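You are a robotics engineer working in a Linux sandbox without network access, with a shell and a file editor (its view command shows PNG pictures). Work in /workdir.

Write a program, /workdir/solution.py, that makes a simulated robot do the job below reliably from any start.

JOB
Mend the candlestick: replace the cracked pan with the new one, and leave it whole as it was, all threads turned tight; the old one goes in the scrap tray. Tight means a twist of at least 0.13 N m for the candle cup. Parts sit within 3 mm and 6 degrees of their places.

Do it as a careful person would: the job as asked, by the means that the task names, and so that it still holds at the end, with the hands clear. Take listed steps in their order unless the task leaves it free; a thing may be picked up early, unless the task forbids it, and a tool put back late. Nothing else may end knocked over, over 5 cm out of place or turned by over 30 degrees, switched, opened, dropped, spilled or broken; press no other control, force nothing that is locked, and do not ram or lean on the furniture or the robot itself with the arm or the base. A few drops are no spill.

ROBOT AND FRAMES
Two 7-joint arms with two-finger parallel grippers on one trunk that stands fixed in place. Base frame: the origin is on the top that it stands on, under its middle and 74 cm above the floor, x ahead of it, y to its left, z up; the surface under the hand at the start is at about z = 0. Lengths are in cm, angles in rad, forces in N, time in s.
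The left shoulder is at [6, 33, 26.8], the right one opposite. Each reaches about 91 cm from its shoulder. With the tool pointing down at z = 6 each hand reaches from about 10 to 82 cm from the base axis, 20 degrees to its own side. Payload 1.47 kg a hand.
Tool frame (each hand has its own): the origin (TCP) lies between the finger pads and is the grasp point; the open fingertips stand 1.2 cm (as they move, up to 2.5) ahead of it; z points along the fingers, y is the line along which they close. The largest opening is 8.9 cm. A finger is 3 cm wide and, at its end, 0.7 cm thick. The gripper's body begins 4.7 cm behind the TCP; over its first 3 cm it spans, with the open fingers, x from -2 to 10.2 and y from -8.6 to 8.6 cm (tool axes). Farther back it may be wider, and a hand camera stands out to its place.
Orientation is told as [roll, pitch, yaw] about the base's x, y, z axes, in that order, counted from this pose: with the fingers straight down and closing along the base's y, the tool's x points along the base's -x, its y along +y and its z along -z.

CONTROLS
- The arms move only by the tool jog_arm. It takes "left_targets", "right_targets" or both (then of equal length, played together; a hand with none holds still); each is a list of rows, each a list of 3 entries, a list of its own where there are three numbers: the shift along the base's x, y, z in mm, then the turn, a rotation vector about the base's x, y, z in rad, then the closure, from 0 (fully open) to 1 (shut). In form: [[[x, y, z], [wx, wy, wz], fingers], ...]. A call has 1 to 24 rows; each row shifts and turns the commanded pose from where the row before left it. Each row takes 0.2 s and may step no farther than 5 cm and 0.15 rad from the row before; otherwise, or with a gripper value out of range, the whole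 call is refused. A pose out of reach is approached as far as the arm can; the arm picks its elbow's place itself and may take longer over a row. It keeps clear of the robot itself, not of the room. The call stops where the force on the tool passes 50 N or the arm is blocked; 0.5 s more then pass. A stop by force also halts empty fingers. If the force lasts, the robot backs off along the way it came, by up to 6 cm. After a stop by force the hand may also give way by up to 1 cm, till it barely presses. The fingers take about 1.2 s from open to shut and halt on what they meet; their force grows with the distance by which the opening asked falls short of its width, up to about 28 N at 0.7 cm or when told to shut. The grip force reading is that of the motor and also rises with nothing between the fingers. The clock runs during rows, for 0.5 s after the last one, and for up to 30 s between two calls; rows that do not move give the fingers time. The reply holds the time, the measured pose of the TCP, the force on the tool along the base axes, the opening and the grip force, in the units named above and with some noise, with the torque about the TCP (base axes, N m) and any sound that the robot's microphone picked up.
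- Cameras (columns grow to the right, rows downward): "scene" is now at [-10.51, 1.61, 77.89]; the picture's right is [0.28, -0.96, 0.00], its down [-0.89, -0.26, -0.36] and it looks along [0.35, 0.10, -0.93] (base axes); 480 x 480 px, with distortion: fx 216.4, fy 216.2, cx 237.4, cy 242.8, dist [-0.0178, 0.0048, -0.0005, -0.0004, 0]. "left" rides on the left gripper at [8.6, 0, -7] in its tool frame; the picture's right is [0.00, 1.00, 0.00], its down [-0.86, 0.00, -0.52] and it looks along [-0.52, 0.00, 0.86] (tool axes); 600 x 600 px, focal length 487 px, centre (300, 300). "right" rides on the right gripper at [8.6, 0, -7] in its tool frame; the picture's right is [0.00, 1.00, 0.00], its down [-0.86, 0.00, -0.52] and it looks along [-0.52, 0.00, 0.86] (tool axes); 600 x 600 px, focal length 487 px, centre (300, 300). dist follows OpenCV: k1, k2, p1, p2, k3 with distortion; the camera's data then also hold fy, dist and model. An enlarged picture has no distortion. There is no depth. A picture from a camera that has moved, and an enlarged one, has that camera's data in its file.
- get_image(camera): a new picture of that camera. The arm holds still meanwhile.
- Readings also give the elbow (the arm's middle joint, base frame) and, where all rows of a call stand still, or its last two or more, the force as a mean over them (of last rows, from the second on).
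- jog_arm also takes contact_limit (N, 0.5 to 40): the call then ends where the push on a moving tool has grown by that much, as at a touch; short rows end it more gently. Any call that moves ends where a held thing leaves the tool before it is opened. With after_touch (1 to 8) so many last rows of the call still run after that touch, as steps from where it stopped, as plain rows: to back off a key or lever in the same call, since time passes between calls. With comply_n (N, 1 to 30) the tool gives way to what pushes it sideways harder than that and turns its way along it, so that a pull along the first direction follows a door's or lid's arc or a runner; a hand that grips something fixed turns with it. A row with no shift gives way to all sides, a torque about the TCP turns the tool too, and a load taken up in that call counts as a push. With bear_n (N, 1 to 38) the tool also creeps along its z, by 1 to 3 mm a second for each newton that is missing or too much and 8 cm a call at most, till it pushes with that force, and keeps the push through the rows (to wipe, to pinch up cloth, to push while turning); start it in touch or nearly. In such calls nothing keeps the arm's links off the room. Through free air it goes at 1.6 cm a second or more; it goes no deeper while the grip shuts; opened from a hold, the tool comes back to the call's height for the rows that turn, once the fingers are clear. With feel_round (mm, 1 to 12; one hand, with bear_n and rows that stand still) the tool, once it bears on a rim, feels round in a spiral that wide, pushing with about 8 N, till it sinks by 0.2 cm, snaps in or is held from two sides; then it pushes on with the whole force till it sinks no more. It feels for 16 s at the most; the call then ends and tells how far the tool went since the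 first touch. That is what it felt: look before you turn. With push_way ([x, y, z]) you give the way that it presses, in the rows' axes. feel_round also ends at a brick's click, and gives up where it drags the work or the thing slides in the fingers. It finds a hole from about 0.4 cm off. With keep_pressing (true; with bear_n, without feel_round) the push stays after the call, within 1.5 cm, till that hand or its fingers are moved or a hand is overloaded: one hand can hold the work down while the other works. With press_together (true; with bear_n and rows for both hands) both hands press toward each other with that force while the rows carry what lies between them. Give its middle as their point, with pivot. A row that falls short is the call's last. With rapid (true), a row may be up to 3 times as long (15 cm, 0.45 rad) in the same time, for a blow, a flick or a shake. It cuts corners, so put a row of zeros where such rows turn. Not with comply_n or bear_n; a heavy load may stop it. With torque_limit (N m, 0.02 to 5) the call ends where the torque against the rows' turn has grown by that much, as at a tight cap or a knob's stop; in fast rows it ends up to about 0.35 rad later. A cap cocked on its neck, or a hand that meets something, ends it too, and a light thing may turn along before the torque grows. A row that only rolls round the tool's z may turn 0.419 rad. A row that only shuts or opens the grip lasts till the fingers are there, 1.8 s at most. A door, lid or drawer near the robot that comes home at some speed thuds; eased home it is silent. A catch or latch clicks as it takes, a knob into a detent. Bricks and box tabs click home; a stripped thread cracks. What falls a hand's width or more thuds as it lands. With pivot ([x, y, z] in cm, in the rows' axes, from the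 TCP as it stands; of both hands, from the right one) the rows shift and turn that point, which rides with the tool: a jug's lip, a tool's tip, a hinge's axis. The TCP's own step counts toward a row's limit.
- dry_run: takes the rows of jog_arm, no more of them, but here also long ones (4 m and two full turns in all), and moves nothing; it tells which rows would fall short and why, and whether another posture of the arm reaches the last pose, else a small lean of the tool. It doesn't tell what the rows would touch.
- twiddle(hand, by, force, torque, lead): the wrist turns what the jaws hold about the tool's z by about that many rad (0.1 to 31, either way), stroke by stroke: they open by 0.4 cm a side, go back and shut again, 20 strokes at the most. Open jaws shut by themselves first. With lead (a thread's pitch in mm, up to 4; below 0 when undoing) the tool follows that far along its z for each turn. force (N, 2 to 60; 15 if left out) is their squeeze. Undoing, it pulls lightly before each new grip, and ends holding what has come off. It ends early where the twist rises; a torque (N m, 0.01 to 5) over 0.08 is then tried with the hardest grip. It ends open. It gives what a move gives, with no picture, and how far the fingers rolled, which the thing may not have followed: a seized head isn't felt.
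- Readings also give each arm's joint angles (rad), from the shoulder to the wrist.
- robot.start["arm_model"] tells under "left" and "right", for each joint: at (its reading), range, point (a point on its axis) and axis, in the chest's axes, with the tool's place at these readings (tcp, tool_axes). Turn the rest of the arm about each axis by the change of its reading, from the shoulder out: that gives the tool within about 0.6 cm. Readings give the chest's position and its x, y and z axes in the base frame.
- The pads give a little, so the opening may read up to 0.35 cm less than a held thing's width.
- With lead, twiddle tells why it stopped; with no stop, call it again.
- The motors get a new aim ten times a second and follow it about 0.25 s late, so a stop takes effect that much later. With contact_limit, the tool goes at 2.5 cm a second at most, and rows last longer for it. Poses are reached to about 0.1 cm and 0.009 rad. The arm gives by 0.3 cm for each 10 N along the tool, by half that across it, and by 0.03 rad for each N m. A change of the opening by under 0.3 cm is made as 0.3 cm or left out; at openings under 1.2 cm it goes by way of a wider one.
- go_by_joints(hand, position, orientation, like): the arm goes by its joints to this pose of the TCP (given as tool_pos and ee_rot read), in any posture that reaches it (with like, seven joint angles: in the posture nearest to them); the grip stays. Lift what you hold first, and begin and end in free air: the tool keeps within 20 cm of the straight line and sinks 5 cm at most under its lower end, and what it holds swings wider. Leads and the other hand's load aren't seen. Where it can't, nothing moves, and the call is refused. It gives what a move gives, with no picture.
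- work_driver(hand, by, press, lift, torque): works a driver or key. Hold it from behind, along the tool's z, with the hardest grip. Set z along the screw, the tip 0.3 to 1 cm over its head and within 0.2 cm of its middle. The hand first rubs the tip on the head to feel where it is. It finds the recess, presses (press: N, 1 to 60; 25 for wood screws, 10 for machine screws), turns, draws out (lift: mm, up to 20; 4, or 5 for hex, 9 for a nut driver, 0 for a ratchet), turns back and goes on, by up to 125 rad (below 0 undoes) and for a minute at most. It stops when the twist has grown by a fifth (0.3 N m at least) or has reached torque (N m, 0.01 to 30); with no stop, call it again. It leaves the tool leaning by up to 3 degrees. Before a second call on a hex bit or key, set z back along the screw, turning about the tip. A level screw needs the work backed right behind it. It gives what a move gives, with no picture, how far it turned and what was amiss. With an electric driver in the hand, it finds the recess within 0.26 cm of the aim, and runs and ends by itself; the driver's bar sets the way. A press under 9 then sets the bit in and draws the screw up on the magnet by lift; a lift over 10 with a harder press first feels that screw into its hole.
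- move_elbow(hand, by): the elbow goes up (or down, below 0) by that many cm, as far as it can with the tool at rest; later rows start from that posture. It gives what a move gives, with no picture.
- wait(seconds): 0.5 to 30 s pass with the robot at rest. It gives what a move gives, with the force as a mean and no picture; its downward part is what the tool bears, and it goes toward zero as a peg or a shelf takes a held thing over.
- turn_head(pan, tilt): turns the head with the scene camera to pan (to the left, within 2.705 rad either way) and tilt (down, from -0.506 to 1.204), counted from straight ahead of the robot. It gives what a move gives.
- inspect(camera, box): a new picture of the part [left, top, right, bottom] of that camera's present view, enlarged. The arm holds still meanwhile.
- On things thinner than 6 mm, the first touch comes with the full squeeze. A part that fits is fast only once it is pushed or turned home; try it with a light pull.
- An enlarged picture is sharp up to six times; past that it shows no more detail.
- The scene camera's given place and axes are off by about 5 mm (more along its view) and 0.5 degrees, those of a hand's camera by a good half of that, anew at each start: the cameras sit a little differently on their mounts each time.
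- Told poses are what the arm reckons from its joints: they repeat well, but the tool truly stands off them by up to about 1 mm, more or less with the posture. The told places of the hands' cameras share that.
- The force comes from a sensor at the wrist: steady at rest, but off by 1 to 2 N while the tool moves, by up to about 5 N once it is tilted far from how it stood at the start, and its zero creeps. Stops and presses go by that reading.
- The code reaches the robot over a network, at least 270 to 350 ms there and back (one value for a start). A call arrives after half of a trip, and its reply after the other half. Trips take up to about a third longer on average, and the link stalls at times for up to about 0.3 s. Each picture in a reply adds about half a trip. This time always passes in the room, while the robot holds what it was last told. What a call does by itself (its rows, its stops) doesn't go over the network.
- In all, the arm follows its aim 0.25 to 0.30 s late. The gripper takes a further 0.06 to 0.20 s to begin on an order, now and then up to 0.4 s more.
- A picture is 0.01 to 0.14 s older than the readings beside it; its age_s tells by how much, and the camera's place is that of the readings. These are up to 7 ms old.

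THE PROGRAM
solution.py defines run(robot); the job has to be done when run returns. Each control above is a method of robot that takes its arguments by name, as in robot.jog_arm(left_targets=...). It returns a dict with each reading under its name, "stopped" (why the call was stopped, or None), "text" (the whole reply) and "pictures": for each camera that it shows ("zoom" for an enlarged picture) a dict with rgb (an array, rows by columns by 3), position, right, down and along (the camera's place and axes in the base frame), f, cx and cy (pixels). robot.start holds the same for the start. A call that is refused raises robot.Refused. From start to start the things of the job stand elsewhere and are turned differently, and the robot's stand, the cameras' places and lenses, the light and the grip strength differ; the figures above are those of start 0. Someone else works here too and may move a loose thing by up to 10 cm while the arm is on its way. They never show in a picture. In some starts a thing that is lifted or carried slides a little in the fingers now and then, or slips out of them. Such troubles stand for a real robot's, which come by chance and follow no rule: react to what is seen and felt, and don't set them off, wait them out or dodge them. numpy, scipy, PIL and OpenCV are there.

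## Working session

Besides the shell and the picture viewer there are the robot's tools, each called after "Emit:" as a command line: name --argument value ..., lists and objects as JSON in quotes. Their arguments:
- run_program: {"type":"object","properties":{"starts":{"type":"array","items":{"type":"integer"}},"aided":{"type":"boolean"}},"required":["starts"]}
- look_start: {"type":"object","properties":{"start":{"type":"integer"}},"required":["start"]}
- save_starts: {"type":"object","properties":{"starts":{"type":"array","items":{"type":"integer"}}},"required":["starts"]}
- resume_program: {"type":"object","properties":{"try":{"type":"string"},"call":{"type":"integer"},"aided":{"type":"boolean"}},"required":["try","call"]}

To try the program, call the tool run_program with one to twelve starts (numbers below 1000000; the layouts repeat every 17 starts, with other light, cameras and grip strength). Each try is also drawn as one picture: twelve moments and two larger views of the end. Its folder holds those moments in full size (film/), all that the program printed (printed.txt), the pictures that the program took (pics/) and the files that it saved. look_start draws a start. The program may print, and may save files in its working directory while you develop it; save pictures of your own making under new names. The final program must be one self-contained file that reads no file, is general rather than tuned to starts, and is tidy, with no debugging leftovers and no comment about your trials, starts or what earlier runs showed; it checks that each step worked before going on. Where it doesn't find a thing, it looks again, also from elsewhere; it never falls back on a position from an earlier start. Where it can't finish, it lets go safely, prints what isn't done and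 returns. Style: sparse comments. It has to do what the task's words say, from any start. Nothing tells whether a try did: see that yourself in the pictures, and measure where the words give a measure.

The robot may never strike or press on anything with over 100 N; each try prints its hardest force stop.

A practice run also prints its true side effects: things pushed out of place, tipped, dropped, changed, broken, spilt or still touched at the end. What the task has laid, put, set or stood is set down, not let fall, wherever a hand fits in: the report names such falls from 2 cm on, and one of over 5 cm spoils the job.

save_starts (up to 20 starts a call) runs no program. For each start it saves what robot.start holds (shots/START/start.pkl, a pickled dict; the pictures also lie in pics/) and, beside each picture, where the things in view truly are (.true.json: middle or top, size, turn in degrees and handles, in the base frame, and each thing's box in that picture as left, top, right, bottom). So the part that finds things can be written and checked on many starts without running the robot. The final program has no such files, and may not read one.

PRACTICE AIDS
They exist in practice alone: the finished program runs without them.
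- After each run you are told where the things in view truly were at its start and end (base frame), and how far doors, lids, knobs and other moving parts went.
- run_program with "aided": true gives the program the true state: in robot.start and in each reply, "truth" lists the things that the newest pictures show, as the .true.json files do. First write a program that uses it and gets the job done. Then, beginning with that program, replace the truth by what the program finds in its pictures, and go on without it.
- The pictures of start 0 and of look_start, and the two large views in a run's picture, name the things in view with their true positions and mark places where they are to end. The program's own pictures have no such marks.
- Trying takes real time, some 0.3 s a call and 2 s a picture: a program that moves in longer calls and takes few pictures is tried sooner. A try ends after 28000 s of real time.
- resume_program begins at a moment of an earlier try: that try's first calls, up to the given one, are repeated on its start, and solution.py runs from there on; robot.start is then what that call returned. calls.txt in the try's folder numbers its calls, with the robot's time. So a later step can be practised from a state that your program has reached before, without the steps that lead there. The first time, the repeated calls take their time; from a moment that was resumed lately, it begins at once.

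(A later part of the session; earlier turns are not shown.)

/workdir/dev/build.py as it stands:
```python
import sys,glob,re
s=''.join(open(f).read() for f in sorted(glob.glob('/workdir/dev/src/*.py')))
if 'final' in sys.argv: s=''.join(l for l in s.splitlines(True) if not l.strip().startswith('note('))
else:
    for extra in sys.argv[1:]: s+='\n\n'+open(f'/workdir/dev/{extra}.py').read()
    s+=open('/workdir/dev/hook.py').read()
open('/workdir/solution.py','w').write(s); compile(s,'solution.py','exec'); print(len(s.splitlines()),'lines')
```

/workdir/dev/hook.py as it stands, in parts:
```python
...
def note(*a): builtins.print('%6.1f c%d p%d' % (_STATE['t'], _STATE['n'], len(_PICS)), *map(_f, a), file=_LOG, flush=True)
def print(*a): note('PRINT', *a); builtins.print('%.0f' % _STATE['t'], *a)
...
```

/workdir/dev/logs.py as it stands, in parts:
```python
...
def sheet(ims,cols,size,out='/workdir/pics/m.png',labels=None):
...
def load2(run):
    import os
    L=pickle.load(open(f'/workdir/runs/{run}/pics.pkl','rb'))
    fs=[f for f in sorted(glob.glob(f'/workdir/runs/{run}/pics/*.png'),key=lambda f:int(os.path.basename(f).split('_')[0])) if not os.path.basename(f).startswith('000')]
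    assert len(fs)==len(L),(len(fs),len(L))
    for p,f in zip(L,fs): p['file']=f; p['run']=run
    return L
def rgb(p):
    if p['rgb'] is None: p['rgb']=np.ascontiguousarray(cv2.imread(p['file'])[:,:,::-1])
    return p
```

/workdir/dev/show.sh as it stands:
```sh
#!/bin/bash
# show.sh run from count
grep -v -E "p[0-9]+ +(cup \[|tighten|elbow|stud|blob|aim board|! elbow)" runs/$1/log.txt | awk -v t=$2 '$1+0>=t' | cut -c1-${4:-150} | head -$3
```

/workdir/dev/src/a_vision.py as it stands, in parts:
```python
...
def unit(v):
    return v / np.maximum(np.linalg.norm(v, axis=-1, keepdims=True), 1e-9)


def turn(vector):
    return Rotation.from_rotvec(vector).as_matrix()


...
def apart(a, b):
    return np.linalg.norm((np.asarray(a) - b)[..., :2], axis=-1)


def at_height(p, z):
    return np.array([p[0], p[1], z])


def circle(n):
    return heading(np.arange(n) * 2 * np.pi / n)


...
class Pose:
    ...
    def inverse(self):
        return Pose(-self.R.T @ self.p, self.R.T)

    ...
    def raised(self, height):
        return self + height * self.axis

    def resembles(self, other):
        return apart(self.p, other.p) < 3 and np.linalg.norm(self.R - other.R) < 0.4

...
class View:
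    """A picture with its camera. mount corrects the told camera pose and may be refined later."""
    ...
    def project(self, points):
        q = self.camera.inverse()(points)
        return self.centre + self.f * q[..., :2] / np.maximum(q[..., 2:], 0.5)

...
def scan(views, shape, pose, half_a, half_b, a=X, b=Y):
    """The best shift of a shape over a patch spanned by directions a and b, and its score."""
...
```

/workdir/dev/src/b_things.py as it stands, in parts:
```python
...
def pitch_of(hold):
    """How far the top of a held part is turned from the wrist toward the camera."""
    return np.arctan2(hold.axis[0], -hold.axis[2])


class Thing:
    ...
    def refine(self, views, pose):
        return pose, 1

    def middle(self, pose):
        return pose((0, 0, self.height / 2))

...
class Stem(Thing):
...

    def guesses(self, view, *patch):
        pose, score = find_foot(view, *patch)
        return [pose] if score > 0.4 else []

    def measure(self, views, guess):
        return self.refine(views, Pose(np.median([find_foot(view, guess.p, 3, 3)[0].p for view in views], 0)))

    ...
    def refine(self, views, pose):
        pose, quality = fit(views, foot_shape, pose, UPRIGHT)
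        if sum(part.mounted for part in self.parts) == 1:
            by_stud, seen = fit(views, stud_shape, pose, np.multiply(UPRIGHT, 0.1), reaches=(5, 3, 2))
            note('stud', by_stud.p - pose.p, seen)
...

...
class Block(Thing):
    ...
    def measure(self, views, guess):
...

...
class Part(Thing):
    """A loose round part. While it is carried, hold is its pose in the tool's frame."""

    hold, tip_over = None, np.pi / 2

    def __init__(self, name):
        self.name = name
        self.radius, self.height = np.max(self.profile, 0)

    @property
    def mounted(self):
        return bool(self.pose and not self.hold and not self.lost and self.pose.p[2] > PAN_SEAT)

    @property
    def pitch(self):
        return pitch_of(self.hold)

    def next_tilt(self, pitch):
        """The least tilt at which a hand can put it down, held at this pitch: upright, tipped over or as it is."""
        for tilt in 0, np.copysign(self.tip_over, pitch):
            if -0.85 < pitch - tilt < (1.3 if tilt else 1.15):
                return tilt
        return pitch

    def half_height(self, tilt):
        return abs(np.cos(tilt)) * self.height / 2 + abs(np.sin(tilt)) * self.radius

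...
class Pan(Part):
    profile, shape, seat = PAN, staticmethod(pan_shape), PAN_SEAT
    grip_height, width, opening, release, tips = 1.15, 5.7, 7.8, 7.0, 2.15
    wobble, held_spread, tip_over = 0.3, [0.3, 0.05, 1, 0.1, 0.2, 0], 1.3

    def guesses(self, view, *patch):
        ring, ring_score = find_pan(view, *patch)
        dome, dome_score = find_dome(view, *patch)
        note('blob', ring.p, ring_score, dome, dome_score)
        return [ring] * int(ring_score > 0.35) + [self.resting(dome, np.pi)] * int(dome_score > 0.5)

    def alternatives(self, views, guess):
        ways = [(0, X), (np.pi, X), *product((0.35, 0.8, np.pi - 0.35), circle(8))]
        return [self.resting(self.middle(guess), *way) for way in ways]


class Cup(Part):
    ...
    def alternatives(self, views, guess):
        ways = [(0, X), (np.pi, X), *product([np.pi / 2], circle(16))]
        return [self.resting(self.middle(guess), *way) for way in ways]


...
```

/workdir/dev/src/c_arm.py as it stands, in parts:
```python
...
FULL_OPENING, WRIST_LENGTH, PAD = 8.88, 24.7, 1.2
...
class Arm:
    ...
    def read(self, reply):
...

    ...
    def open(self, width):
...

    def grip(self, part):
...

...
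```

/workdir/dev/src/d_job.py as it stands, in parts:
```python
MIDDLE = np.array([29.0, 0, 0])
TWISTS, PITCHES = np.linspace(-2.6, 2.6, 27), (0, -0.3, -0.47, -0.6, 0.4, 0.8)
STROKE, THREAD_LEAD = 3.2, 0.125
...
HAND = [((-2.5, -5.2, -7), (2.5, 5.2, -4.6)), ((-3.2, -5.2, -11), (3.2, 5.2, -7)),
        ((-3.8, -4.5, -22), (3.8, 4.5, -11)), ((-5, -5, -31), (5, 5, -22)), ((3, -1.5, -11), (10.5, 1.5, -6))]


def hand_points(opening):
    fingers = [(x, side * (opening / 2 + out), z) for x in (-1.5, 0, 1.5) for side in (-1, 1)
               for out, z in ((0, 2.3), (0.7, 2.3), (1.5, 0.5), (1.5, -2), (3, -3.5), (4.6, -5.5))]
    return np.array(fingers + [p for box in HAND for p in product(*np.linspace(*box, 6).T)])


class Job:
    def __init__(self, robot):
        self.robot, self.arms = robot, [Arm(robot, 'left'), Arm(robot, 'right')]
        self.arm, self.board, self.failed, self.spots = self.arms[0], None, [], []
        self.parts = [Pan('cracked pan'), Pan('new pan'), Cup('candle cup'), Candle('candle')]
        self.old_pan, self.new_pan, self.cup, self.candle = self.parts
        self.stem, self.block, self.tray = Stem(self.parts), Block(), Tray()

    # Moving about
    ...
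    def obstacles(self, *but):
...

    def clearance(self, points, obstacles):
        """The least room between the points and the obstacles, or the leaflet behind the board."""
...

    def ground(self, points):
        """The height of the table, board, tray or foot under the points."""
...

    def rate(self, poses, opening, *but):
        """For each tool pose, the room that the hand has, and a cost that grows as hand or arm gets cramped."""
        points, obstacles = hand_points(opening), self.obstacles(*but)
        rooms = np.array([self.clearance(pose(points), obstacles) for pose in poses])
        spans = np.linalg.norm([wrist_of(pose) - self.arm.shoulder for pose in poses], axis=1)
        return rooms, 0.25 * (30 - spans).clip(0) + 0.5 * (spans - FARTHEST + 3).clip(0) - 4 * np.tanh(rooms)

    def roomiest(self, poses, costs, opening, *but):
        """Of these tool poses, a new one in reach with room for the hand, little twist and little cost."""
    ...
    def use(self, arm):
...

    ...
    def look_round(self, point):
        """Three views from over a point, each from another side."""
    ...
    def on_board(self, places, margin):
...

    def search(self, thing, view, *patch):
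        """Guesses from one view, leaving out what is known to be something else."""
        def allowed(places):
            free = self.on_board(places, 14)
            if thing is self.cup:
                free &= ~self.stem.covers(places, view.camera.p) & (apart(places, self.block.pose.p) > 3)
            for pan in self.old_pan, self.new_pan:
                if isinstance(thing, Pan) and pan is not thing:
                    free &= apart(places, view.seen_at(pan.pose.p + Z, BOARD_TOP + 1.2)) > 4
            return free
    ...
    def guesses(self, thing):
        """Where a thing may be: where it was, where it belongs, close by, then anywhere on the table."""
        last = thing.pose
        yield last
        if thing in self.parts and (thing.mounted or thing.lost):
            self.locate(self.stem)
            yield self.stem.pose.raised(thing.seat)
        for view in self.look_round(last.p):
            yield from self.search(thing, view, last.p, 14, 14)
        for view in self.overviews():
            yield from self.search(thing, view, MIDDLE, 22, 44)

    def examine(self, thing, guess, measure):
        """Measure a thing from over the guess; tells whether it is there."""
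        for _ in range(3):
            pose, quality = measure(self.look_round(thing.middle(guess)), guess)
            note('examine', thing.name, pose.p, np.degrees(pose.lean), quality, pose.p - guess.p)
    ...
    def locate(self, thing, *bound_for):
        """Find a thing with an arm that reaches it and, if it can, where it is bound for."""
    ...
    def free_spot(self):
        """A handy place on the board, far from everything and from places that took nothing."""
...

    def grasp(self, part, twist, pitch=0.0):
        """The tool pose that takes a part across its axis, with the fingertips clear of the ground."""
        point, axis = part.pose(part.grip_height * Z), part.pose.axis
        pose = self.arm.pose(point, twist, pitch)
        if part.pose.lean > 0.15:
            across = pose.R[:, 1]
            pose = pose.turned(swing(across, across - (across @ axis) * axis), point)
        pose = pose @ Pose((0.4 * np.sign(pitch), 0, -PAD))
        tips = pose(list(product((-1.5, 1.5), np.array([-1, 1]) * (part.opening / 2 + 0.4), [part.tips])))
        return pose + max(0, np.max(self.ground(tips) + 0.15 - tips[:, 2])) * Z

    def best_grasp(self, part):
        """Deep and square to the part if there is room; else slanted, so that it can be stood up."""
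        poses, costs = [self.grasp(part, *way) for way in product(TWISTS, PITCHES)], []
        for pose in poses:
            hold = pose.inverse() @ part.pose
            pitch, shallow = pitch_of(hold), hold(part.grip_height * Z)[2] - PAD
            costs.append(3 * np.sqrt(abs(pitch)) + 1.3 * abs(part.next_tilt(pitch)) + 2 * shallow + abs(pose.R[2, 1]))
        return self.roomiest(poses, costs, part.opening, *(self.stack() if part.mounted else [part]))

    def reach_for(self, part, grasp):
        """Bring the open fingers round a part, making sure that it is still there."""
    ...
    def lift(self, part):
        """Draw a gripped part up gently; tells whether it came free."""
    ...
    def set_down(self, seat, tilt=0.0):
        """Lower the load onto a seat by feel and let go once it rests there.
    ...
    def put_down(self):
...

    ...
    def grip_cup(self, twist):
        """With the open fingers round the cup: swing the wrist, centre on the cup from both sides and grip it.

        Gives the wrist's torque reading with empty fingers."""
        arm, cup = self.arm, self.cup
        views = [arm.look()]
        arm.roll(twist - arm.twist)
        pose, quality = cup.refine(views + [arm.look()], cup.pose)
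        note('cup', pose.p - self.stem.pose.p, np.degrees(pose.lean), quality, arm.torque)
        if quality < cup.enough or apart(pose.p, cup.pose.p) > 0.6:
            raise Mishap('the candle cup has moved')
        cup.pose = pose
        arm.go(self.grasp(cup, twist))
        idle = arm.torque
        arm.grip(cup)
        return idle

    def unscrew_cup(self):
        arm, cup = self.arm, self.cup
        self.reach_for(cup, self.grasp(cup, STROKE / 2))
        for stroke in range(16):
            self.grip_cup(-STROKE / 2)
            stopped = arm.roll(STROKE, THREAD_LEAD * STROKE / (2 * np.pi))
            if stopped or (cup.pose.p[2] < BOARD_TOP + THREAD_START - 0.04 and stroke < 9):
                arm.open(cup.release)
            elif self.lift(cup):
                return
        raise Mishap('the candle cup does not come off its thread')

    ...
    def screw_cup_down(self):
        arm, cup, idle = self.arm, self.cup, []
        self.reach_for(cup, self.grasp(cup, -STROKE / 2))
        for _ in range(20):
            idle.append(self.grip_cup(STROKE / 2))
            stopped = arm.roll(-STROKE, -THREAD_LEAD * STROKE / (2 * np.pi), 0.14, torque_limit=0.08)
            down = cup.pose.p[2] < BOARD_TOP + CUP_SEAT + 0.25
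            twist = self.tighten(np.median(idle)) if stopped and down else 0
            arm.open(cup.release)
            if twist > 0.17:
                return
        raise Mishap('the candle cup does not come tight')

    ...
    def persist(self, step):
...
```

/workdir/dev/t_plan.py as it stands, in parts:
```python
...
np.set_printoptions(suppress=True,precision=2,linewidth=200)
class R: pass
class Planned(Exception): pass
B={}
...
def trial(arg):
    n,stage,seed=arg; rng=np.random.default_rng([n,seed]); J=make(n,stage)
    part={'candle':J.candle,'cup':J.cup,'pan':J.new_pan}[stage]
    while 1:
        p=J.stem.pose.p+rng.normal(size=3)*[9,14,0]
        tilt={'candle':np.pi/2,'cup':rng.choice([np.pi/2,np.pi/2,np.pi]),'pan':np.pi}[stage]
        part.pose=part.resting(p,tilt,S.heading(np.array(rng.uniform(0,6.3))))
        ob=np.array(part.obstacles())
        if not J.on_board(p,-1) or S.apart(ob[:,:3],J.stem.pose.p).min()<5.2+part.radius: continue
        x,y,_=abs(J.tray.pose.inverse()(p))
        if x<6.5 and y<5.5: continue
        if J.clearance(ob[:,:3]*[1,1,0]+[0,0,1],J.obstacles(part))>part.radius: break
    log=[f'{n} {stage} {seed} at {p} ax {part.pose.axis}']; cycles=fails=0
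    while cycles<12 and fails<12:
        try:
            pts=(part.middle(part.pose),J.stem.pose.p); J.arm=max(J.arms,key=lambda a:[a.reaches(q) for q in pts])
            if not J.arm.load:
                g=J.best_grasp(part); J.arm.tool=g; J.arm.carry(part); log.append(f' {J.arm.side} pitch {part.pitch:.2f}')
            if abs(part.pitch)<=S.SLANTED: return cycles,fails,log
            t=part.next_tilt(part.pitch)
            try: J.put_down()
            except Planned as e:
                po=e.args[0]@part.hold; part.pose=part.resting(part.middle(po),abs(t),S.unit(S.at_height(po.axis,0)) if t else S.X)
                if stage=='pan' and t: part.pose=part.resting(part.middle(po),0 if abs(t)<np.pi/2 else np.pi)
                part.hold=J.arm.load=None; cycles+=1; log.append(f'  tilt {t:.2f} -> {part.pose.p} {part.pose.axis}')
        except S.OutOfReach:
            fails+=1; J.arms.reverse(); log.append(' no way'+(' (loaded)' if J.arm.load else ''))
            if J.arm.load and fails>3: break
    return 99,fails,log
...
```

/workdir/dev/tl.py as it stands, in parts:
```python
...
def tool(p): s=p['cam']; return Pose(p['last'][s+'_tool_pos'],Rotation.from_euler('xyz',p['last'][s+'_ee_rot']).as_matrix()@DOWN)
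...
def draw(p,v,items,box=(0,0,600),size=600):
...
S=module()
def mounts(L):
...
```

```bash
cd /workdir && cat dev/logs.py; python - <<'E'
import sys; sys.path[:0]=['dev']
from tl import *
L=load2('027_start114'); M=load2('027_start116')
ims=[rgb(L[i])['rgb'] for i in (127,128,129)]+[rgb(M[i])['rgb'] for i in (98,99,100)]
ims=[(255*(i/255.)**0.7).astype(np.uint8) for i in ims]
cv2.imwrite('pics/m.png',cv2.resize(np.vstack([np.hstack(ims[:3]),np.hstack(ims[3:])]),(1500,1000))[...,::-1])
E
```

```text
import pickle, glob, cv2, numpy as np
def load(run):
    L=pickle.load(open(f'/workdir/runs/{run}/log.pkl','rb'))
    for p in L:
        p['rgb']=cv2.imdecode(p['rgb'],1); p['run']=run
    return L
def runs(pat='*'): return sorted(r.split('/')[-2] for r in glob.glob(f'/workdir/runs/{pat}/log.pkl'))
def sheet(ims,cols,size,out='/workdir/pics/m.png',labels=None):
    o=[]
    for i,im in enumerate(ims):
        h,w=im.shape[:2]; k=size/max(h,w)
        im=cv2.resize(np.ascontiguousarray(im),(int(w*k),int(h*k)),interpolation=cv2.INTER_AREA if k<1 else cv2.INTER_CUBIC)
        c=np.zeros((size,size,3),np.uint8); c[:im.shape[0],:im.shape[1]]=im[:,:,::-1]
        if labels: cv2.putText(c,labels[i],(3,14),0,0.45,(0,255,255),1)
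        o.append(c)
    while len(o)%cols: o.append(np.zeros_like(o[0]))
    cv2.imwrite(out,np.vstack([np.hstack(o[i:i+cols]) for i in range(0,len(o),cols)]))
def load2(run):
    import os
    L=pickle.load(open(f'/workdir/runs/{run}/pics.pkl','rb'))
    fs=[f for f in sorted(glob.glob(f'/workdir/runs/{run}/pics/*.png'),key=lambda f:int(os.path.basename(f).split('_')[0])) if not os.path.basename(f).startswith('000')]
    assert len(fs)==len(L),(len(fs),len(L))
    for p,f in zip(L,fs): p['file']=f; p['run']=run
    return L
def rgb(p):
    if p['rgb'] is None: p['rgb']=np.ascontiguousarray(cv2.imread(p['file'])[:,:,::-1])
    return p
```

View /workdir/pics/m.png

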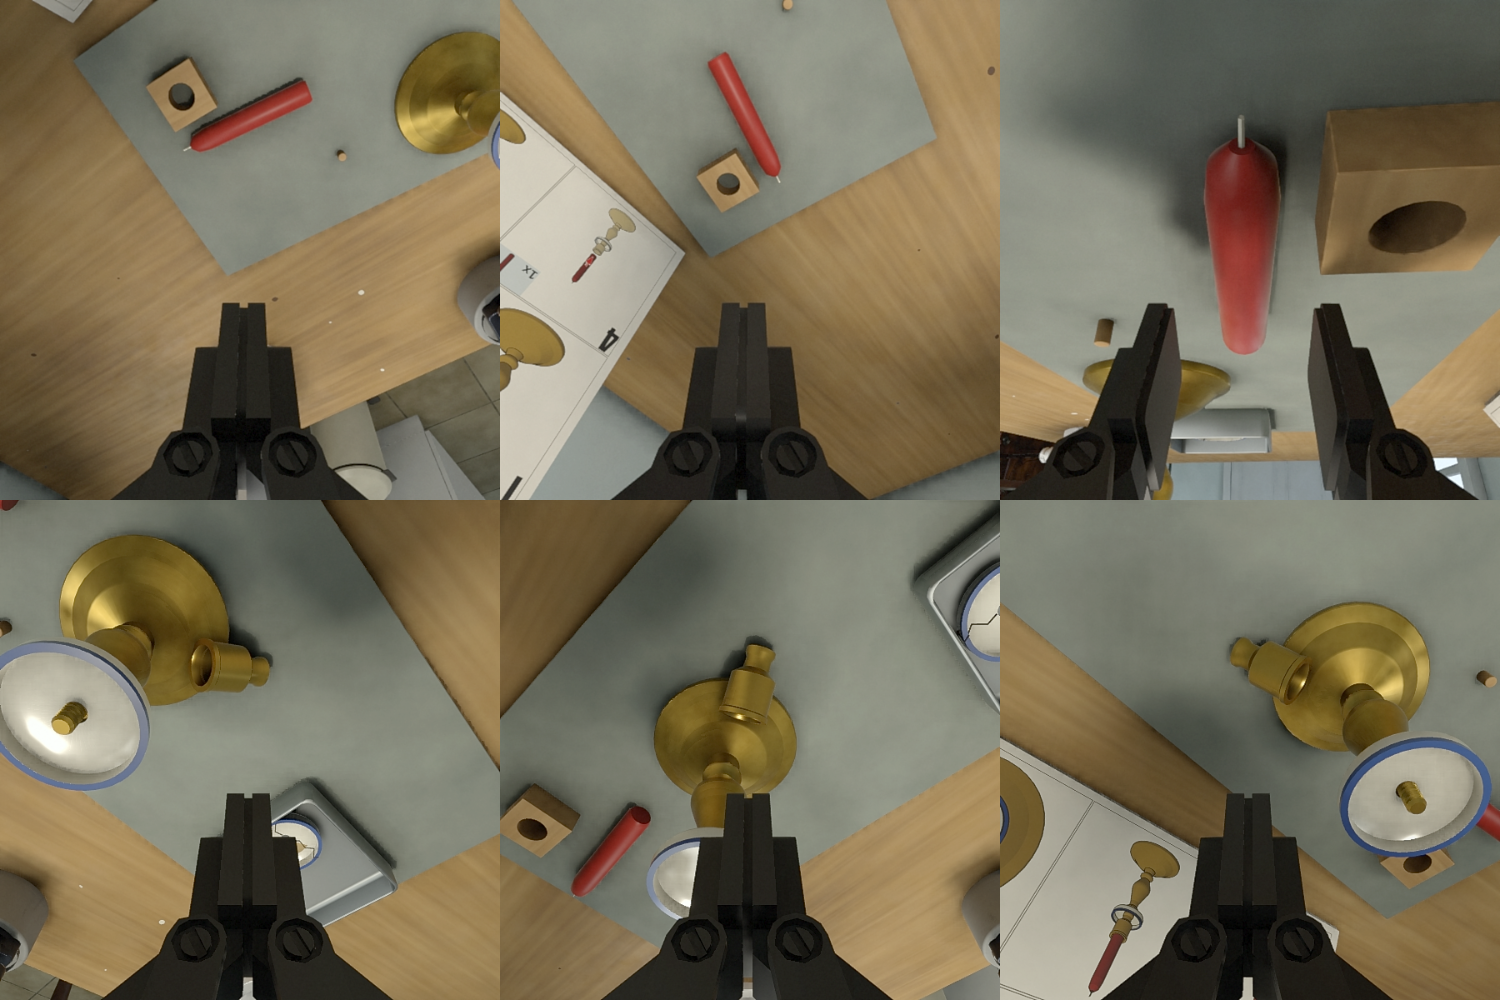

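```bash
cd /workdir && python - <<'E'
import sys; sys.path[:0]=['dev']
from tl import *
M=load2('027_start116')
ims=[rgb(M[i])['rgb'][:400,100:500] for i in (147,148,149,150,151,152,214,215)]
sheet([(255*(i/255.)**0.7).astype(np.uint8) for i in ims],4,380)
E
```

```text
(no output)
```

View /workdir/pics/m.png

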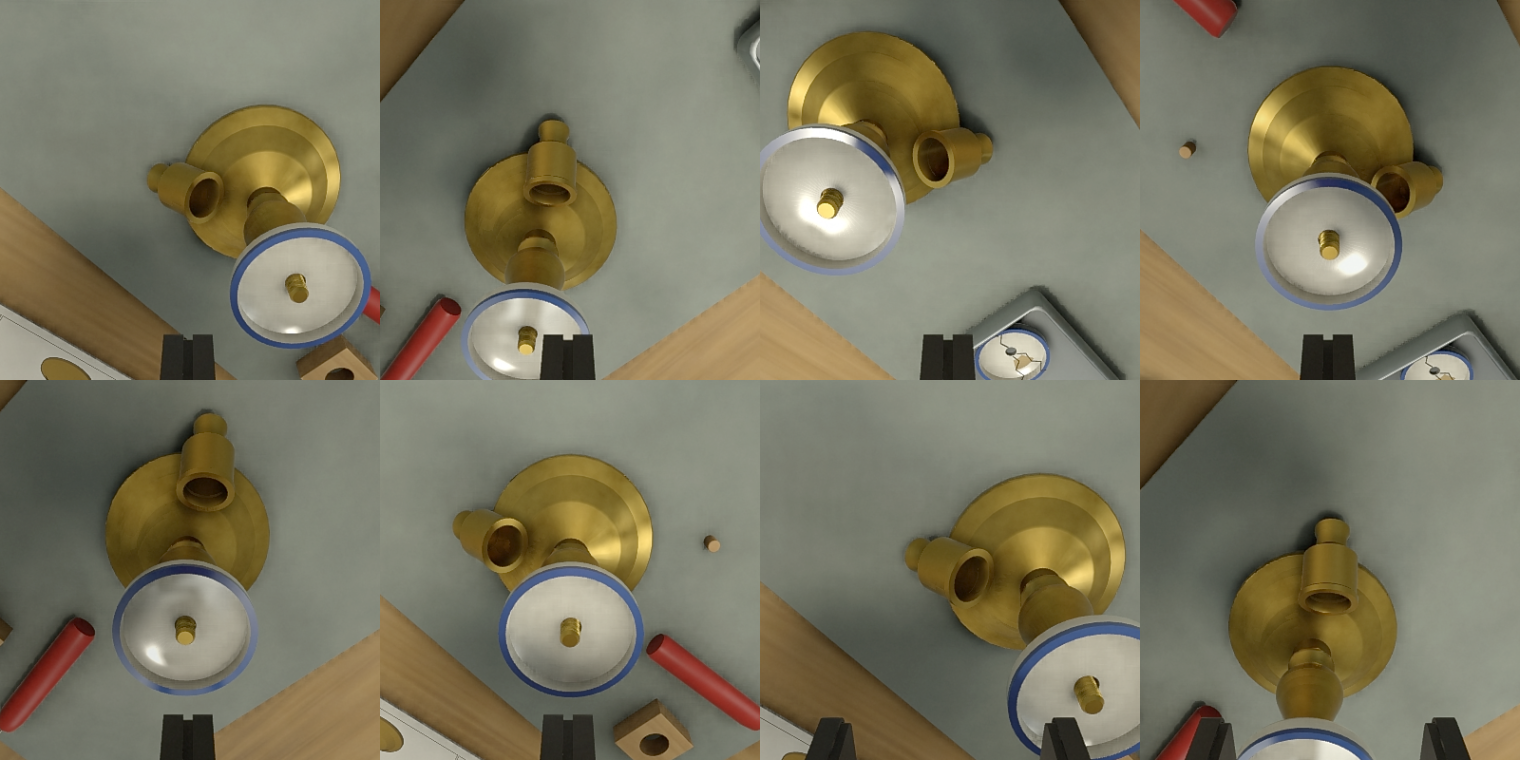

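```bash
cd /workdir && cat > dev/t_foot.py <<'E'
import sys; sys.path[:0]=['dev']
from tl import *
np.set_printoptions(suppress=True,precision=2,linewidth=200)
M=load2('027_start116'); mt=mounts(M)['left']
stem=S.Pose([32.9,4.48,.9])
cup=S.Cup('c')
sets=[95,98,103,109,112,147,153,159,162,211,214]
if __name__=='__main__':
  ims=[]
  for i in sets:
    vs=[S.View(rgb(M[k]),mt) for k in range(i,i+3)]
    g=S.Pose(at_height(vs[1].tool.p,.9))
    c=np.array([35.3,-1.5,0]) if i<140 else np.array([35.5,-.1,0])
    d=unit(at_height(stem.p-c,0))
    out=[]
    for t in 1.0,1.2,1.4:
        p=S.Pose(c+3*Z,turn(t*np.cross(Z,d))).raised(-2.2)
        p,s=S.scan(vs,cup.shape,p,1.5,1.5); p,q=cup.refine(vs,p); out.append((q,s,p))
    q,s,p=max(out,key=lambda o:o[0]); print(i,'%.2f scan %.2f'%(q,s),cup.middle(p),p.axis,np.degrees(p.lean).round(),[round(o[0],2) for o in out])
    if i in(98,147): ims+=[draw(M[i+k],vs[k],[(cup.shape,p)],(*(vs[k].project(cup.middle(p)).astype(int)-75),150),450) for k in range(3)]
  sheet(ims,3,450)
E
python dev/t_foot.py
```

```text
95 0.50 scan 0.35 [35.02 -0.95  2.75] [-0.32  0.78  0.54] 57.0 [np.float64(0.5), np.float64(0.49), np.float64(0.31)]
98 0.48 scan 0.36 [35.03 -0.95  2.78] [-0.32  0.78  0.54] 57.0 [np.float64(0.48), np.float64(0.48), np.float64(0.3)]
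103 0.49 scan 0.37 [35.04 -0.96  2.79] [-0.32  0.78  0.53] 58.0 [np.float64(0.49), np.float64(0.49), np.float64(0.27)]
109 0.45 scan 0.36 [35.03 -0.96  2.78] [-0.32  0.78  0.53] 58.0 [np.float64(0.45), np.float64(0.36), np.float64(0.3)]
112 0.47 scan 0.34 [35.02 -0.97  2.73] [-0.32  0.78  0.53] 58.0 [np.float64(0.47), np.float64(0.47), np.float64(0.29)]
147 0.56 scan 0.28 [35.54  0.02  3.03] [-0.39  0.53  0.75] 41.0 [np.float64(0.56), np.float64(0.2), np.float64(0.22)]
153 0.52 scan 0.28 [35.54  0.04  3.12] [-0.39  0.52  0.76] 41.0 [np.float64(0.52), np.float64(0.15), np.float64(0.16)]
159 0.28 scan 0.26 [35.55  0.23  2.57] [-0.41  0.68  0.61] 53.0 [np.float64(0.28), np.float64(0.27), np.float64(0.22)]
162 0.53 scan 0.26 [35.51 -0.01  3.1 ] [-0.39  0.53  0.75] 41.0 [np.float64(0.53), np.float64(0.22), np.float64(0.24)]
211 0.36 scan 0.26 [35.54  0.03  2.86] [-0.38  0.57  0.73] 43.0 [np.float64(0.36), np.float64(0.23), np.float64(0.25)]
214 0.24 scan 0.24 [35.48  0.24  2.6 ] [-0.43  0.7   0.57] 55.0 [np.float64(0.24), np.float64(0.18), np.float64(0.17)]
```

View /workdir/pics/m.png

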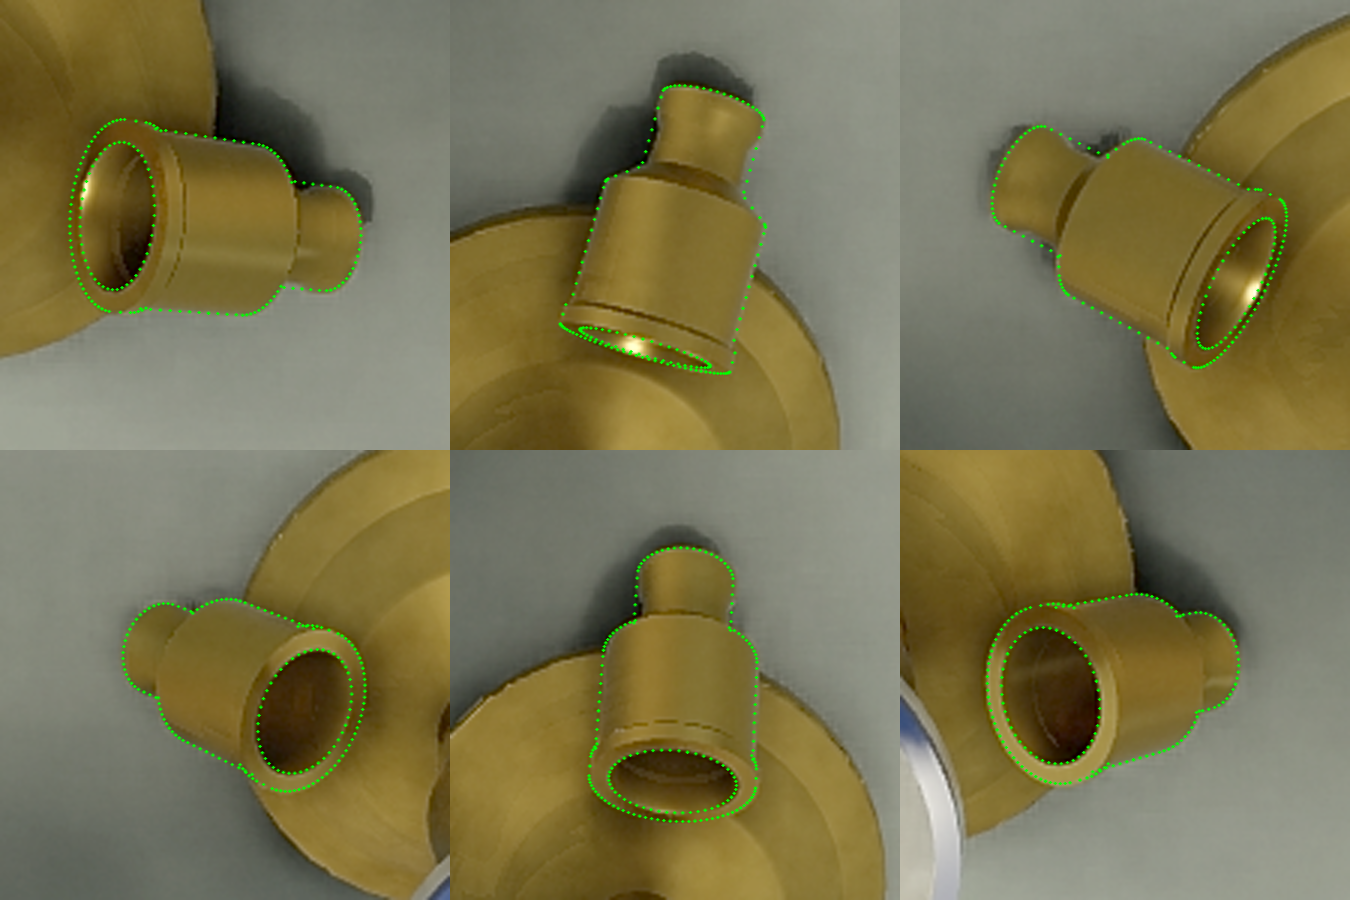

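```bash
cd /workdir && python - <<'E'
p='dev/src/b_things.py'; s=open(p).read()
s=s.replace("ways = [(0, X), (np.pi, X), *product([np.pi / 2], circle(16))]","ways = [(0, X), (np.pi, X), *product((0.35, 2.1), circle(8)), *product((0.7, 1.1, np.pi / 2), circle(16))]")
open(p,'w').write(s)
E
cat > dev/t_foot2.py <<'E'
from t_foot import *
for i in sets:
    vs=[S.View(rgb(M[k]),mt) for k in range(i,i+3)]
    g=S.Pose(at_height(vs[1].tool.p,.9)); t=time.time()
    p,q=cup.measure(vs,g); print(i,'%.2f'%q,'guess',g.p,cup.middle(p),p.axis,np.degrees(p.lean).round(),'%.1fs'%(time.time()-t))
E
python dev/t_foot2.py
```

```text
95 0.50 guess [35.64 -2.21  0.9 ] [35.02 -0.95  2.74] [-0.32  0.78  0.54] 57.0 6.9s
98 0.47 guess [35.78 -1.74  0.9 ] [35.03 -0.95  2.78] [-0.32  0.78  0.54] 57.0 6.7s
103 0.49 guess [35.41 -0.73  0.9 ] [35.04 -0.96  2.79] [-0.32  0.78  0.53] 58.0 6.9s
109 0.46 guess [35.28 -2.51  0.9 ] [35.02 -0.96  2.75] [-0.32  0.78  0.53] 58.0 6.9s
112 0.46 guess [35.79 -2.52  0.9 ] [35.02 -0.98  2.74] [-0.32  0.79  0.53] 58.0 7.2s
147 0.57 guess [34.36 -0.21  0.9 ] [35.54  0.02  3.03] [-0.39  0.53  0.75] 41.0 6.2s
153 0.23 guess [32.89  4.53  0.9 ] [31.14  6.41  1.93] [-0.67  0.74  0.04] 88.0 6.8s
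159 0.50 guess [36.31 -0.43  0.9 ] [35.54  0.    3.04] [-0.39  0.53  0.75] 41.0 7.2s
162 0.55 guess [36.35 -1.27  0.9 ] [35.52 -0.01  3.1 ] [-0.39  0.53  0.75] 41.0 6.9s
211 0.53 guess [36.38 -0.53  0.9 ] [35.55  0.01  3.08] [-0.4   0.53  0.75] 41.0 6.7s
214 0.56 guess [35.39  0.28  0.9 ] [35.5  -0.01  3.12] [-0.4   0.52  0.76] 41.0 6.7s
```

```bash
cd /workdir && python - <<'E'
p='dev/src/a_vision.py'; s=open(p).read()
s=s.replace("apart(self.p, other.p) < 3 and","apart(self.p, other.p) < 2 and")
open(p,'w').write(s)

p='dev/src/b_things.py'; s=open(p).read()
s=s.replace("""    def next_tilt(self, pitch):""","""    @property
    def grip_heights(self):
        return [self.grip_height]

    def next_tilt(self, pitch):""")
s=s.replace("""    def guesses(self, view, *patch):
        \"\"\"A red streak""","""    @property
    def grip_heights(self):
        return [self.grip_height, 4.5, 2, 9.7] if self.pose.lean > 1.3 else [self.grip_height]

    def guesses(self, view, *patch):
        \"\"\"A red streak""")
open(p,'w').write(s)

p='dev/src/d_job.py'; s=open(p).read()
s=s.replace("""((3, -1.5, -11), (10.5, 1.5, -6))]
""","""((3, -1.5, -11), (10.5, 1.5, -6))]
HAND_POINTS = [p for box in HAND for p in product(*np.linspace(*box, 6).T)]
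""")
old=s[s.index("def hand_points"):s.index("class Job")]
new='''def finger_points(opening):
    return [(x, side * (opening / 2 + out), z) for x in (-1.5, 0, 1.5) for side in (-1, 1)
            for out, z in ((0, 2.3), (0.7, 2.3), (1.5, 0.5), (1.5, -2), (3, -3.5), (4.6, -5.5))]


'''
s=s.replace(old,new)
s=s.replace("""        points, obstacles = hand_points(opening), self.obstacles(*but)
        rooms = np.array([self.clearance(pose(points), obstacles) for pose in poses])
""","""        fingers, hand, obstacles = finger_points(opening), np.array(HAND_POINTS), self.obstacles(*but)
        rooms = np.array([min(self.clearance(pose(np.vstack([fingers, hand])), obstacles), pose(hand)[:, 2].min() - 0.6)
                          for pose in poses])
""")
old=s[s.index("    def grasp("):s.index("        pose = self.arm.pose(point, twist, pitch)")]
new='''    def grasp(self, part, height, twist, pitch=0.0):
        """The tool pose that takes a part across its axis, with the fingertips clear of the ground."""
        point, axis = part.pose(height * Z), part.pose.axis
'''
s=s.replace(old,new)
old=s[s.index("        poses, costs = [self.grasp(part, *way)"):s.index("        return self.roomiest(poses, costs, part.opening")]
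new='''        poses, costs = [], []
        for height, *way in product(part.grip_heights, TWISTS, PITCHES):
            pose = self.grasp(part, height, *way)
            hold = pose.inverse() @ part.pose
            pitch, (_, aside, shallow) = pitch_of(hold), hold(height * Z) - PAD * Z
            if shallow < 1.05 and abs(aside) < 0.4:
                poses.append(pose)
                costs.append(3 * np.sqrt(abs(pitch)) + 1.3 * abs(part.next_tilt(pitch)) + 2 * shallow
                             + abs(pose.R[2, 1]) + 0.1 * (height - part.grip_height) ** 2)
'''
s=s.replace(old,new)
s=s.replace("self.grasp(cup, twist)","self.grasp(cup, cup.grip_height, twist)").replace("self.grasp(cup, STROKE / 2)","self.grasp(cup, cup.grip_height, STROKE / 2)").replace("self.grasp(cup, -STROKE / 2)","self.grasp(cup, cup.grip_height, -STROKE / 2)")
s=s.replace("free = self.on_board(places, 14)","free = self.on_board(places, 35)")
s=s.replace("""            yield from self.search(thing, view, MIDDLE, 22, 44)
""","""            yield from self.search(thing, view, MIDDLE, 22, 44)
        for arm in self.arms:
            self.use(arm)
            for view in self.look_round(MIDDLE + 42 * arm.sign * Y):
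                yield from self.search(thing, view, MIDDLE + 48 * arm.sign * Y, 22, 20)
""")
open(p,'w').write(s)
E
python - <<'E'
p='/workdir/dev/t_plan.py'; s=open(p).read()
s=s.replace("log.append(f' {J.arm.side} pitch {part.pitch:.2f}')","log.append(f' {J.arm.side} pitch {part.pitch:.2f}'); H.append(round(float(part.pose.inverse()(g((0,0,1.2)))[2])))")
s=s.replace("class R: pass","H=[]\nclass R: pass")
open(p,'w').write(s)
E
time python dev/t_plan.py 8 candle cup pan 2>&1 | tail -70
```

```text
candle [(1, 90), (2, 45), (3, 1)]
 no way at first 0 loaded 0
cup [(1, 35), (2, 73), (3, 3), (99, 25)]
 no way at first 3 loaded 27
0 cup 1 at [38.14  9.11  0.9 ] ax [-0. -0. -1.]
 left pitch -2.34
 no way (loaded)
 right pitch -2.34
 no way (loaded)
 no way (loaded)
 no way (loaded)
0 cup 4 at [36.55  7.32  0.9 ] ax [ 0.  0. -1.]
 left pitch -2.34
 no way (loaded)
 right pitch -2.34
 no way (loaded)
 no way (loaded)
 no way (loaded)
pan [(99, 136)]
 no way at first 0 loaded 0
0 pan 0 at [23.65 21.86  0.9 ] ax [-0. -0. -1.]
 right pitch -2.34
  tilt -2.34 -> [34.49 -0.64  2.27] [ 0.  0. -1.]
 left pitch -2.34
  tilt -2.34 -> [34.49 -0.64  2.27] [ 0.  0. -1.]
 left pitch -2.34
  tilt -2.34 -> [34.49 -0.64  2.27] [ 0.  0. -1.]
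 left pitch -2.34
0 pan 1 at [31.39  4.03  0.9 ] ax [-0.  0. -1.]
 left pitch -2.34
  tilt -2.34 -> [34.49 -0.64  2.27] [ 0.  0. -1.]
 left pitch -2.34
  tilt -2.34 -> [34.49 -0.64  2.27] [ 0.  0. -1.]
 left pitch -2.34
  tilt -2.34 -> [34.49 -0.64  2.27] [ 0.  0. -1.]
 left pitch -2.34
real	1m56.556s
user	3m46.871s
sys	0m0.368s
```

```bash
cd /workdir && python - <<'E'
p='dev/src/b_things.py'; s=open(p).read()
old=s[s.index("    def next_tilt(self, pitch):"):s.index("    def half_height")]
new='''    def next_tilt(self, pitch):
        """The least tilt at which a hand can put it down, held at this pitch: upright, tipped over or as it is."""
        if -0.85 < pitch < 1.15:
            return 0
        tilt = np.clip(np.copysign(self.tip_over, pitch), pitch - 1.25, pitch + 0.5)
        return tilt if abs(tilt) < self.tip_over + self.tip_leeway else pitch

'''
s=s.replace(old,new)
s=s.replace("hold, tip_over = None, np.pi / 2","hold, tip_over, tip_leeway = None, np.pi / 2, 0.45")
s=s.replace("wobble, held_spread, tip_over = 0.3, [0.3, 0.05, 1, 0.1, 0.2, 0], 1.3","wobble, held_spread, tip_over, tip_leeway = 0.3, [0.3, 0.05, 1, 0.1, 0.2, 0], 1.25, 0.1")
open(p,'w').write(s)
p='dev/src/d_job.py'; s=open(p).read()
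s=s.replace("shallow < 1.05","shallow < 1.15")
open(p,'w').write(s)
E
time python dev/t_plan.py 6 cup pan 2>&1 | tail -40
cat > dev/x_flip.py <<'E'
# Development only: turns a pan over on the board, to practise the recovery.
_fit = Job.fit_new_pan
def fit_new_pan(self):
    if not getattr(self, 'flipped_once', 0):
        self.flipped_once = 1
        part = self.new_pan
        self.locate(part)
        poses = [self.grasp(part, part.grip_height, t, 0.8) for t in TWISTS]
        self.reach_for(part, self.roomiest(poses, 0, part.opening, part))
        self.arm.grip(part); self.lift(part)
        self.set_down(self.free_spot(), -2.0)
        note('FLIPPED')
    return _fit(self)
Job.fit_new_pan = fit_new_pan
def only(self):
    self.persist(self.survey)
    for p in self.old_pan, self.cup, self.candle: pass
    self.locate(self.tray); self.locate(self.block)
    self.set_down_real = self.set_down
    def stop(seat, tilt=0.0):
        if seat.thing is self.stem: raise KeyboardInterrupt
        return self.set_down_real(seat, tilt)
    self.set_down = stop
    try: self.persist(self.fit_new_pan)
    except KeyboardInterrupt: print('ready', self.new_pan.pitch); self.put_down()
Job.mend = only
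E
python dev/build.py x_flip
```

```text
cup [(1, 27), (2, 64), (3, 11)]
 no way at first 0 loaded 0
pan [(1, 82), (2, 20)]
 no way at first 0 loaded 0
1411 lines
real	0m29.537s
user	0m55.580s
sys	0m0.250s
```

Emit:
run_program --starts '[0,3,4]'

```text
start 0: the program ran to its end; ended at 222 s after 112 calls; force stops 0; side effects: none; picture: runs/028_start0/film.png
truly, at the start (base frame, cm): candlestick stem middle [20.4, 3.6, 7.6], turned -83.0 degrees; new pan middle [24.7, 31.3, 1.6], turned -53.0 degrees; red candle middle [20.4, 3.6, 21.0], turned -83.0 degrees; candle cup middle [20.4, 3.6, 15.3], turned -83.0 degrees; cracked pan middle [20.4, 3.6, 13.4], turned -83.0 degrees; scrap tray top [22.4, -12.4, 1.3], turned -91.0 degrees; candlestick leaflet middle [52.5, 0.5, 13.3], turned -88.0 degrees; scrap tray middle [22.4, -12.4, 2.2], turned -91.0 degrees; candlestick project board middle [26.6, 5.5, 1.5], turned -91.0 degrees
truly, at the end (base frame, cm): candlestick stem middle [20.6, 3.7, 7.6], turned -81.0 degrees; new pan middle [33.7, 13.4, 1.6], turned -88.0 degrees; red candle middle [20.6, 3.7, 21.0], turned -91.0 degrees; candle cup middle [20.6, 3.7, 15.3], turned -81.0 degrees; cracked pan middle [20.6, 3.7, 13.4], turned -81.0 degrees; scrap tray top [22.4, -12.4, 1.3], turned -91.0 degrees; candlestick leaflet middle [52.5, 0.5, 13.3], turned -88.0 degrees; candlestick project board middle [26.6, 5.5, 1.5], turned -91.0 degrees; scrap tray middle [22.4, -12.4, 2.2], turned -91.0 degrees
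132 The right hand has no way there.
198 ready -0.0032799345941993386

start 3: the program ran to its end; ended at 220 s after 116 calls; force stops 0; side effects: none; picture: runs/028_start3/film.png
truly, at the start (base frame, cm): candlestick stem middle [26.1, 0.7, 7.6], turned -90.0 degrees; new pan middle [24.9, 20.3, 1.6], turned -100.0 degrees; red candle middle [26.1, 0.7, 21.0], turned -90.0 degrees; candle cup middle [26.1, 0.7, 15.3], turned -90.0 degrees; cracked pan middle [26.1, 0.7, 13.4], turned -90.0 degrees; scrap tray top [23.7, -21.5, 1.3], turned -100.0 degrees; candlestick project board middle [30.8, -4.5, 1.5], turned -100.0 degrees; scrap tray middle [23.7, -21.5, 2.2], turned -100.0 degrees; candlestick leaflet middle [61.5, -3.0, 13.3], turned -91.0 degrees
truly, at the end (base frame, cm): candlestick stem middle [26.0, 0.9, 7.6], turned -87.0 degrees; new pan middle [38.9, -11.5, 1.6], turned 131.0 degrees; red candle middle [26.1, 0.9, 21.0], turned -89.0 degrees; candle cup middle [26.0, 0.9, 15.3], turned -87.0 degrees; cracked pan middle [26.0, 0.9, 13.4], turned -87.0 degrees; scrap tray top [23.7, -21.5, 1.3], turned -100.0 degrees; candlestick leaflet middle [61.5, -3.0, 13.3], turned -91.0 degrees; candlestick project board middle [30.8, -4.5, 1.5], turned -100.0 degrees; scrap tray middle [23.7, -21.5, 2.2], turned -100.0 degrees
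122 The right hand has no way there.
195 ready -0.0018987978591608785

start 4: the program ran to its end; ended at 238 s after 118 calls; force stops 0; side effects: none; picture: runs/028_start4/film.png
truly, at the start (base frame, cm): candlestick stem middle [37.6, 1.2, 7.6], turned -128.0 degrees; new pan middle [21.3, 11.2, 1.6], turned 78.0 degrees; red candle middle [37.6, 1.2, 21.0], turned -128.0 degrees; candle cup middle [37.6, 1.2, 15.3], turned -128.0 degrees; cracked pan middle [37.6, 1.2, 13.4], turned -128.0 degrees; scrap tray top [27.9, -16.1, 1.3], turned -89.0 degrees; candlestick leaflet middle [57.9, -2.3, 13.3], turned -90.0 degrees; scrap tray middle [27.9, -16.1, 2.2], turned -89.0 degrees; mirror leaflet middle [62.9, 3.0, 81.3], turned -90.0 degrees; candlestick project board middle [31.7, 2.0, 1.5], turned -89.0 degrees
truly, at the end (base frame, cm): candlestick stem middle [37.6, 1.2, 7.6], turned -128.0 degrees; new pan middle [42.0, -19.7, 1.6], turned -23.0 degrees; red candle middle [37.6, 1.2, 21.0], turned -128.0 degrees; candle cup middle [37.6, 1.2, 15.3], turned -128.0 degrees; cracked pan middle [37.6, 1.2, 13.4], turned -128.0 degrees; scrap tray top [27.9, -16.1, 1.3], turned -89.0 degrees; candlestick leaflet middle [57.9, -2.3, 13.3], turned -90.0 degrees; scrap tray middle [27.9, -16.1, 2.2], turned -89.0 degrees; candlestick project board middle [31.7, 2.0, 1.5], turned -89.0 degrees
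117 The left hand has no way there.
211 ready -0.008777386666918293
```

```bash
cd /workdir && dev/show.sh 028_start0 60 32 150; echo; dev/show.sh 028_start3 60 32 150
```

```text
  62.9 c39 p10 examine scrap tray [ 22.2 -12.4   0.9] 0.000 0.620 [ 0.8 -0.2  0. ]
  72.1 c46 p13 examine wooden block [32.82 25.33  0.9 ] 0.000 0.773 [ 0.63 -0.95  0.  ]
  86.8 c53 p13   ! (right hand out of reach, approached as far as the arm can: row 2 (row 2: the arm is stretched; short by 0.8 cm and 0.017 rad))
  87.9 c54 p13   ! (right hand out of reach, approached as far as the arm can: row 1 (row 1: the arm is stretched; short by 2.2 cm and 0.07 rad))
  89.1 c55 p13   ! (right hand out of reach, approached as far as the arm can: row 1 (row 1: the arm is stretched; short by 2.2 cm and 0.07 rad))
  94.2 c60 p16 examine new pan [24.65 31.06  0.83] 4.140 0.481 [ 0.65 -0.34 -0.07]
  94.2 c60 p16 room 1.873 0.806 [ 0.7   0.39 -0.  ] 0
 117.8 c66 p17 reach new pan [0.   0.04 0.26] 0.547 [0.09 0.01 0.02]
 120.2 c68 p18 reach new pan [0.01 0.07 0.21] 0.510 [-0.06 -0.02  0.01]
 132.2 c75 p19 PRINT The right hand has no way there.
 132.2 c75 p19 room 1.892 0.202 [ 0.69 -0.25  0.  ] 0
 148.6 c79 p19   ! (the right forearm leant on something, up to 45 N hardest press of base, trunk or arm so far: 45 N)
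 152.0 c81 p20   ! (hardest press of base, trunk or arm so far: 45 N)
 152.0 c81 p20 lowered new pan True 0.892 [ 0.16 -0.09  0.89] 0
 153.5 c82 p20   ! (hardest press of base, trunk or arm so far: 45 N)
 155.3 c83 p20   ! (hardest press of base, trunk or arm so far: 45 N)
 157.5 c84 p20   ! (hardest press of base, trunk or arm so far: 45 N)
 161.6 c85 p20   ! (hardest press of base, trunk or arm so far: 45 N)
 162.8 c86 p20   ! (hardest press of base, trunk or arm so far: 45 N)
 165.2 c88 p21   ! (hardest press of base, trunk or arm so far: 45 N)
 167.7 c90 p22   ! (hardest press of base, trunk or arm so far: 45 N)
 167.7 c91 p23 examine new pan [34.03 13.07  0.92] 2.980 0.642 [ 0.13 -0.05 -0.87]
 167.7 c91 p23 holds new pan [ 13.68   9.51 -11.78] 2.980
 167.7 c91 p23 room 1.651 0.200 [ 0. -0.  0.] 0.202
 170.1 c93 p23   ! (hardest press of base, trunk or arm so far: 45 N)
 173.1 c94 p23   ! (hardest press of base, trunk or arm so far: 45 N)
 184.5 c95 p23   ! (hardest press of base, trunk or arm so far: 45 N)
 184.5 c96 p24 reach new pan [-0.01  0.13  0.09] 0.818 [0.04 0.01 0.03]
 187.0 c97 p24   ! (hardest press of base, trunk or arm so far: 45 N)
 187.0 c98 p25 reach new pan [-0.03  0.15  0.07] 0.750 [-0.04  0.03  0.05]
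 188.6 c99 p25   ! (hardest press of base, trunk or arm so far: 45 N)
 190.7 c100 p25   ! (hardest press of base, trunk or arm so far: 45 N)

  61.3 c40 p10 examine scrap tray [ 23.8 -21.4   0.9] 0.000 0.589 [-0.2  1.   0. ]
  70.5 c47 p13 examine wooden block [40.18 14.34  0.9 ] 0.000 0.620 [-1.2   0.69 -0.  ]
  88.8 c58 p16 examine new pan [24.91 20.47  0.98] 2.137 0.819 [-0.09  1.37  0.08]
  88.8 c58 p16 room 3.522 1.009 [ 0.63  0.49 -0.  ] 0
 108.8 c63 p16   ! (the right forearm leant on something, up to 5 N)
 108.8 c64 p17 reach new pan [-0.1  -0.05 -0.08] 0.497 [-0.06 -0.08  0.03]
 111.1 c65 p17   ! (the right forearm leant on something, up to 5 N)
 111.1 c66 p18 reach new pan [-0.05 -0.08 -0.08] 0.321 [ 0.03 -0.02 -0.06]
 121.6 c72 p19 PRINT The right hand has no way there.
 121.6 c72 p19 room 1.668 0.809 [-0.17 -0.76  0.  ] 0
 149.7 c82 p20 lowered new pan True 0.093 [ 0.02 -0.01  0.09] 0
 164.8 c93 p23 examine new pan [ 39.14 -11.29   0.94] 1.533 0.794 [ 0.11  0.04 -0.05]
 164.8 c93 p23 holds new pan [ 12.97 -12.09 -11.76] 1.533
 164.8 c93 p23 room 1.520 0.000 [ 0. -0.  0.] 0.025
 182.2 c99 p24 reach new pan [-0.02  0.03  0.  ] 0.886 [-0.05 -0.04  0.03]
 184.7 c101 p25 reach new pan [-0.04  0.02 -0.03] 0.902 [ 0.01 -0.05 -0.04]
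 195.2 c107 p26 held new pan [0.  0.  2.4] -0.109 0.841 5.760
 195.2 c107 p26 PRINT ready -0.002
 195.2 c107 p26 room 1.792 0.200 [-0.  0.  0.] 0
 210.5 c112 p27 held new pan [-0.  -0.   2.4] -0.111 0.864 5.760
 214.7 c113 p27 lowered new pan True 0.050 [-0.11 -0.11  0.05] 0
 220.0 c116 p27 END cpu 3.738
```

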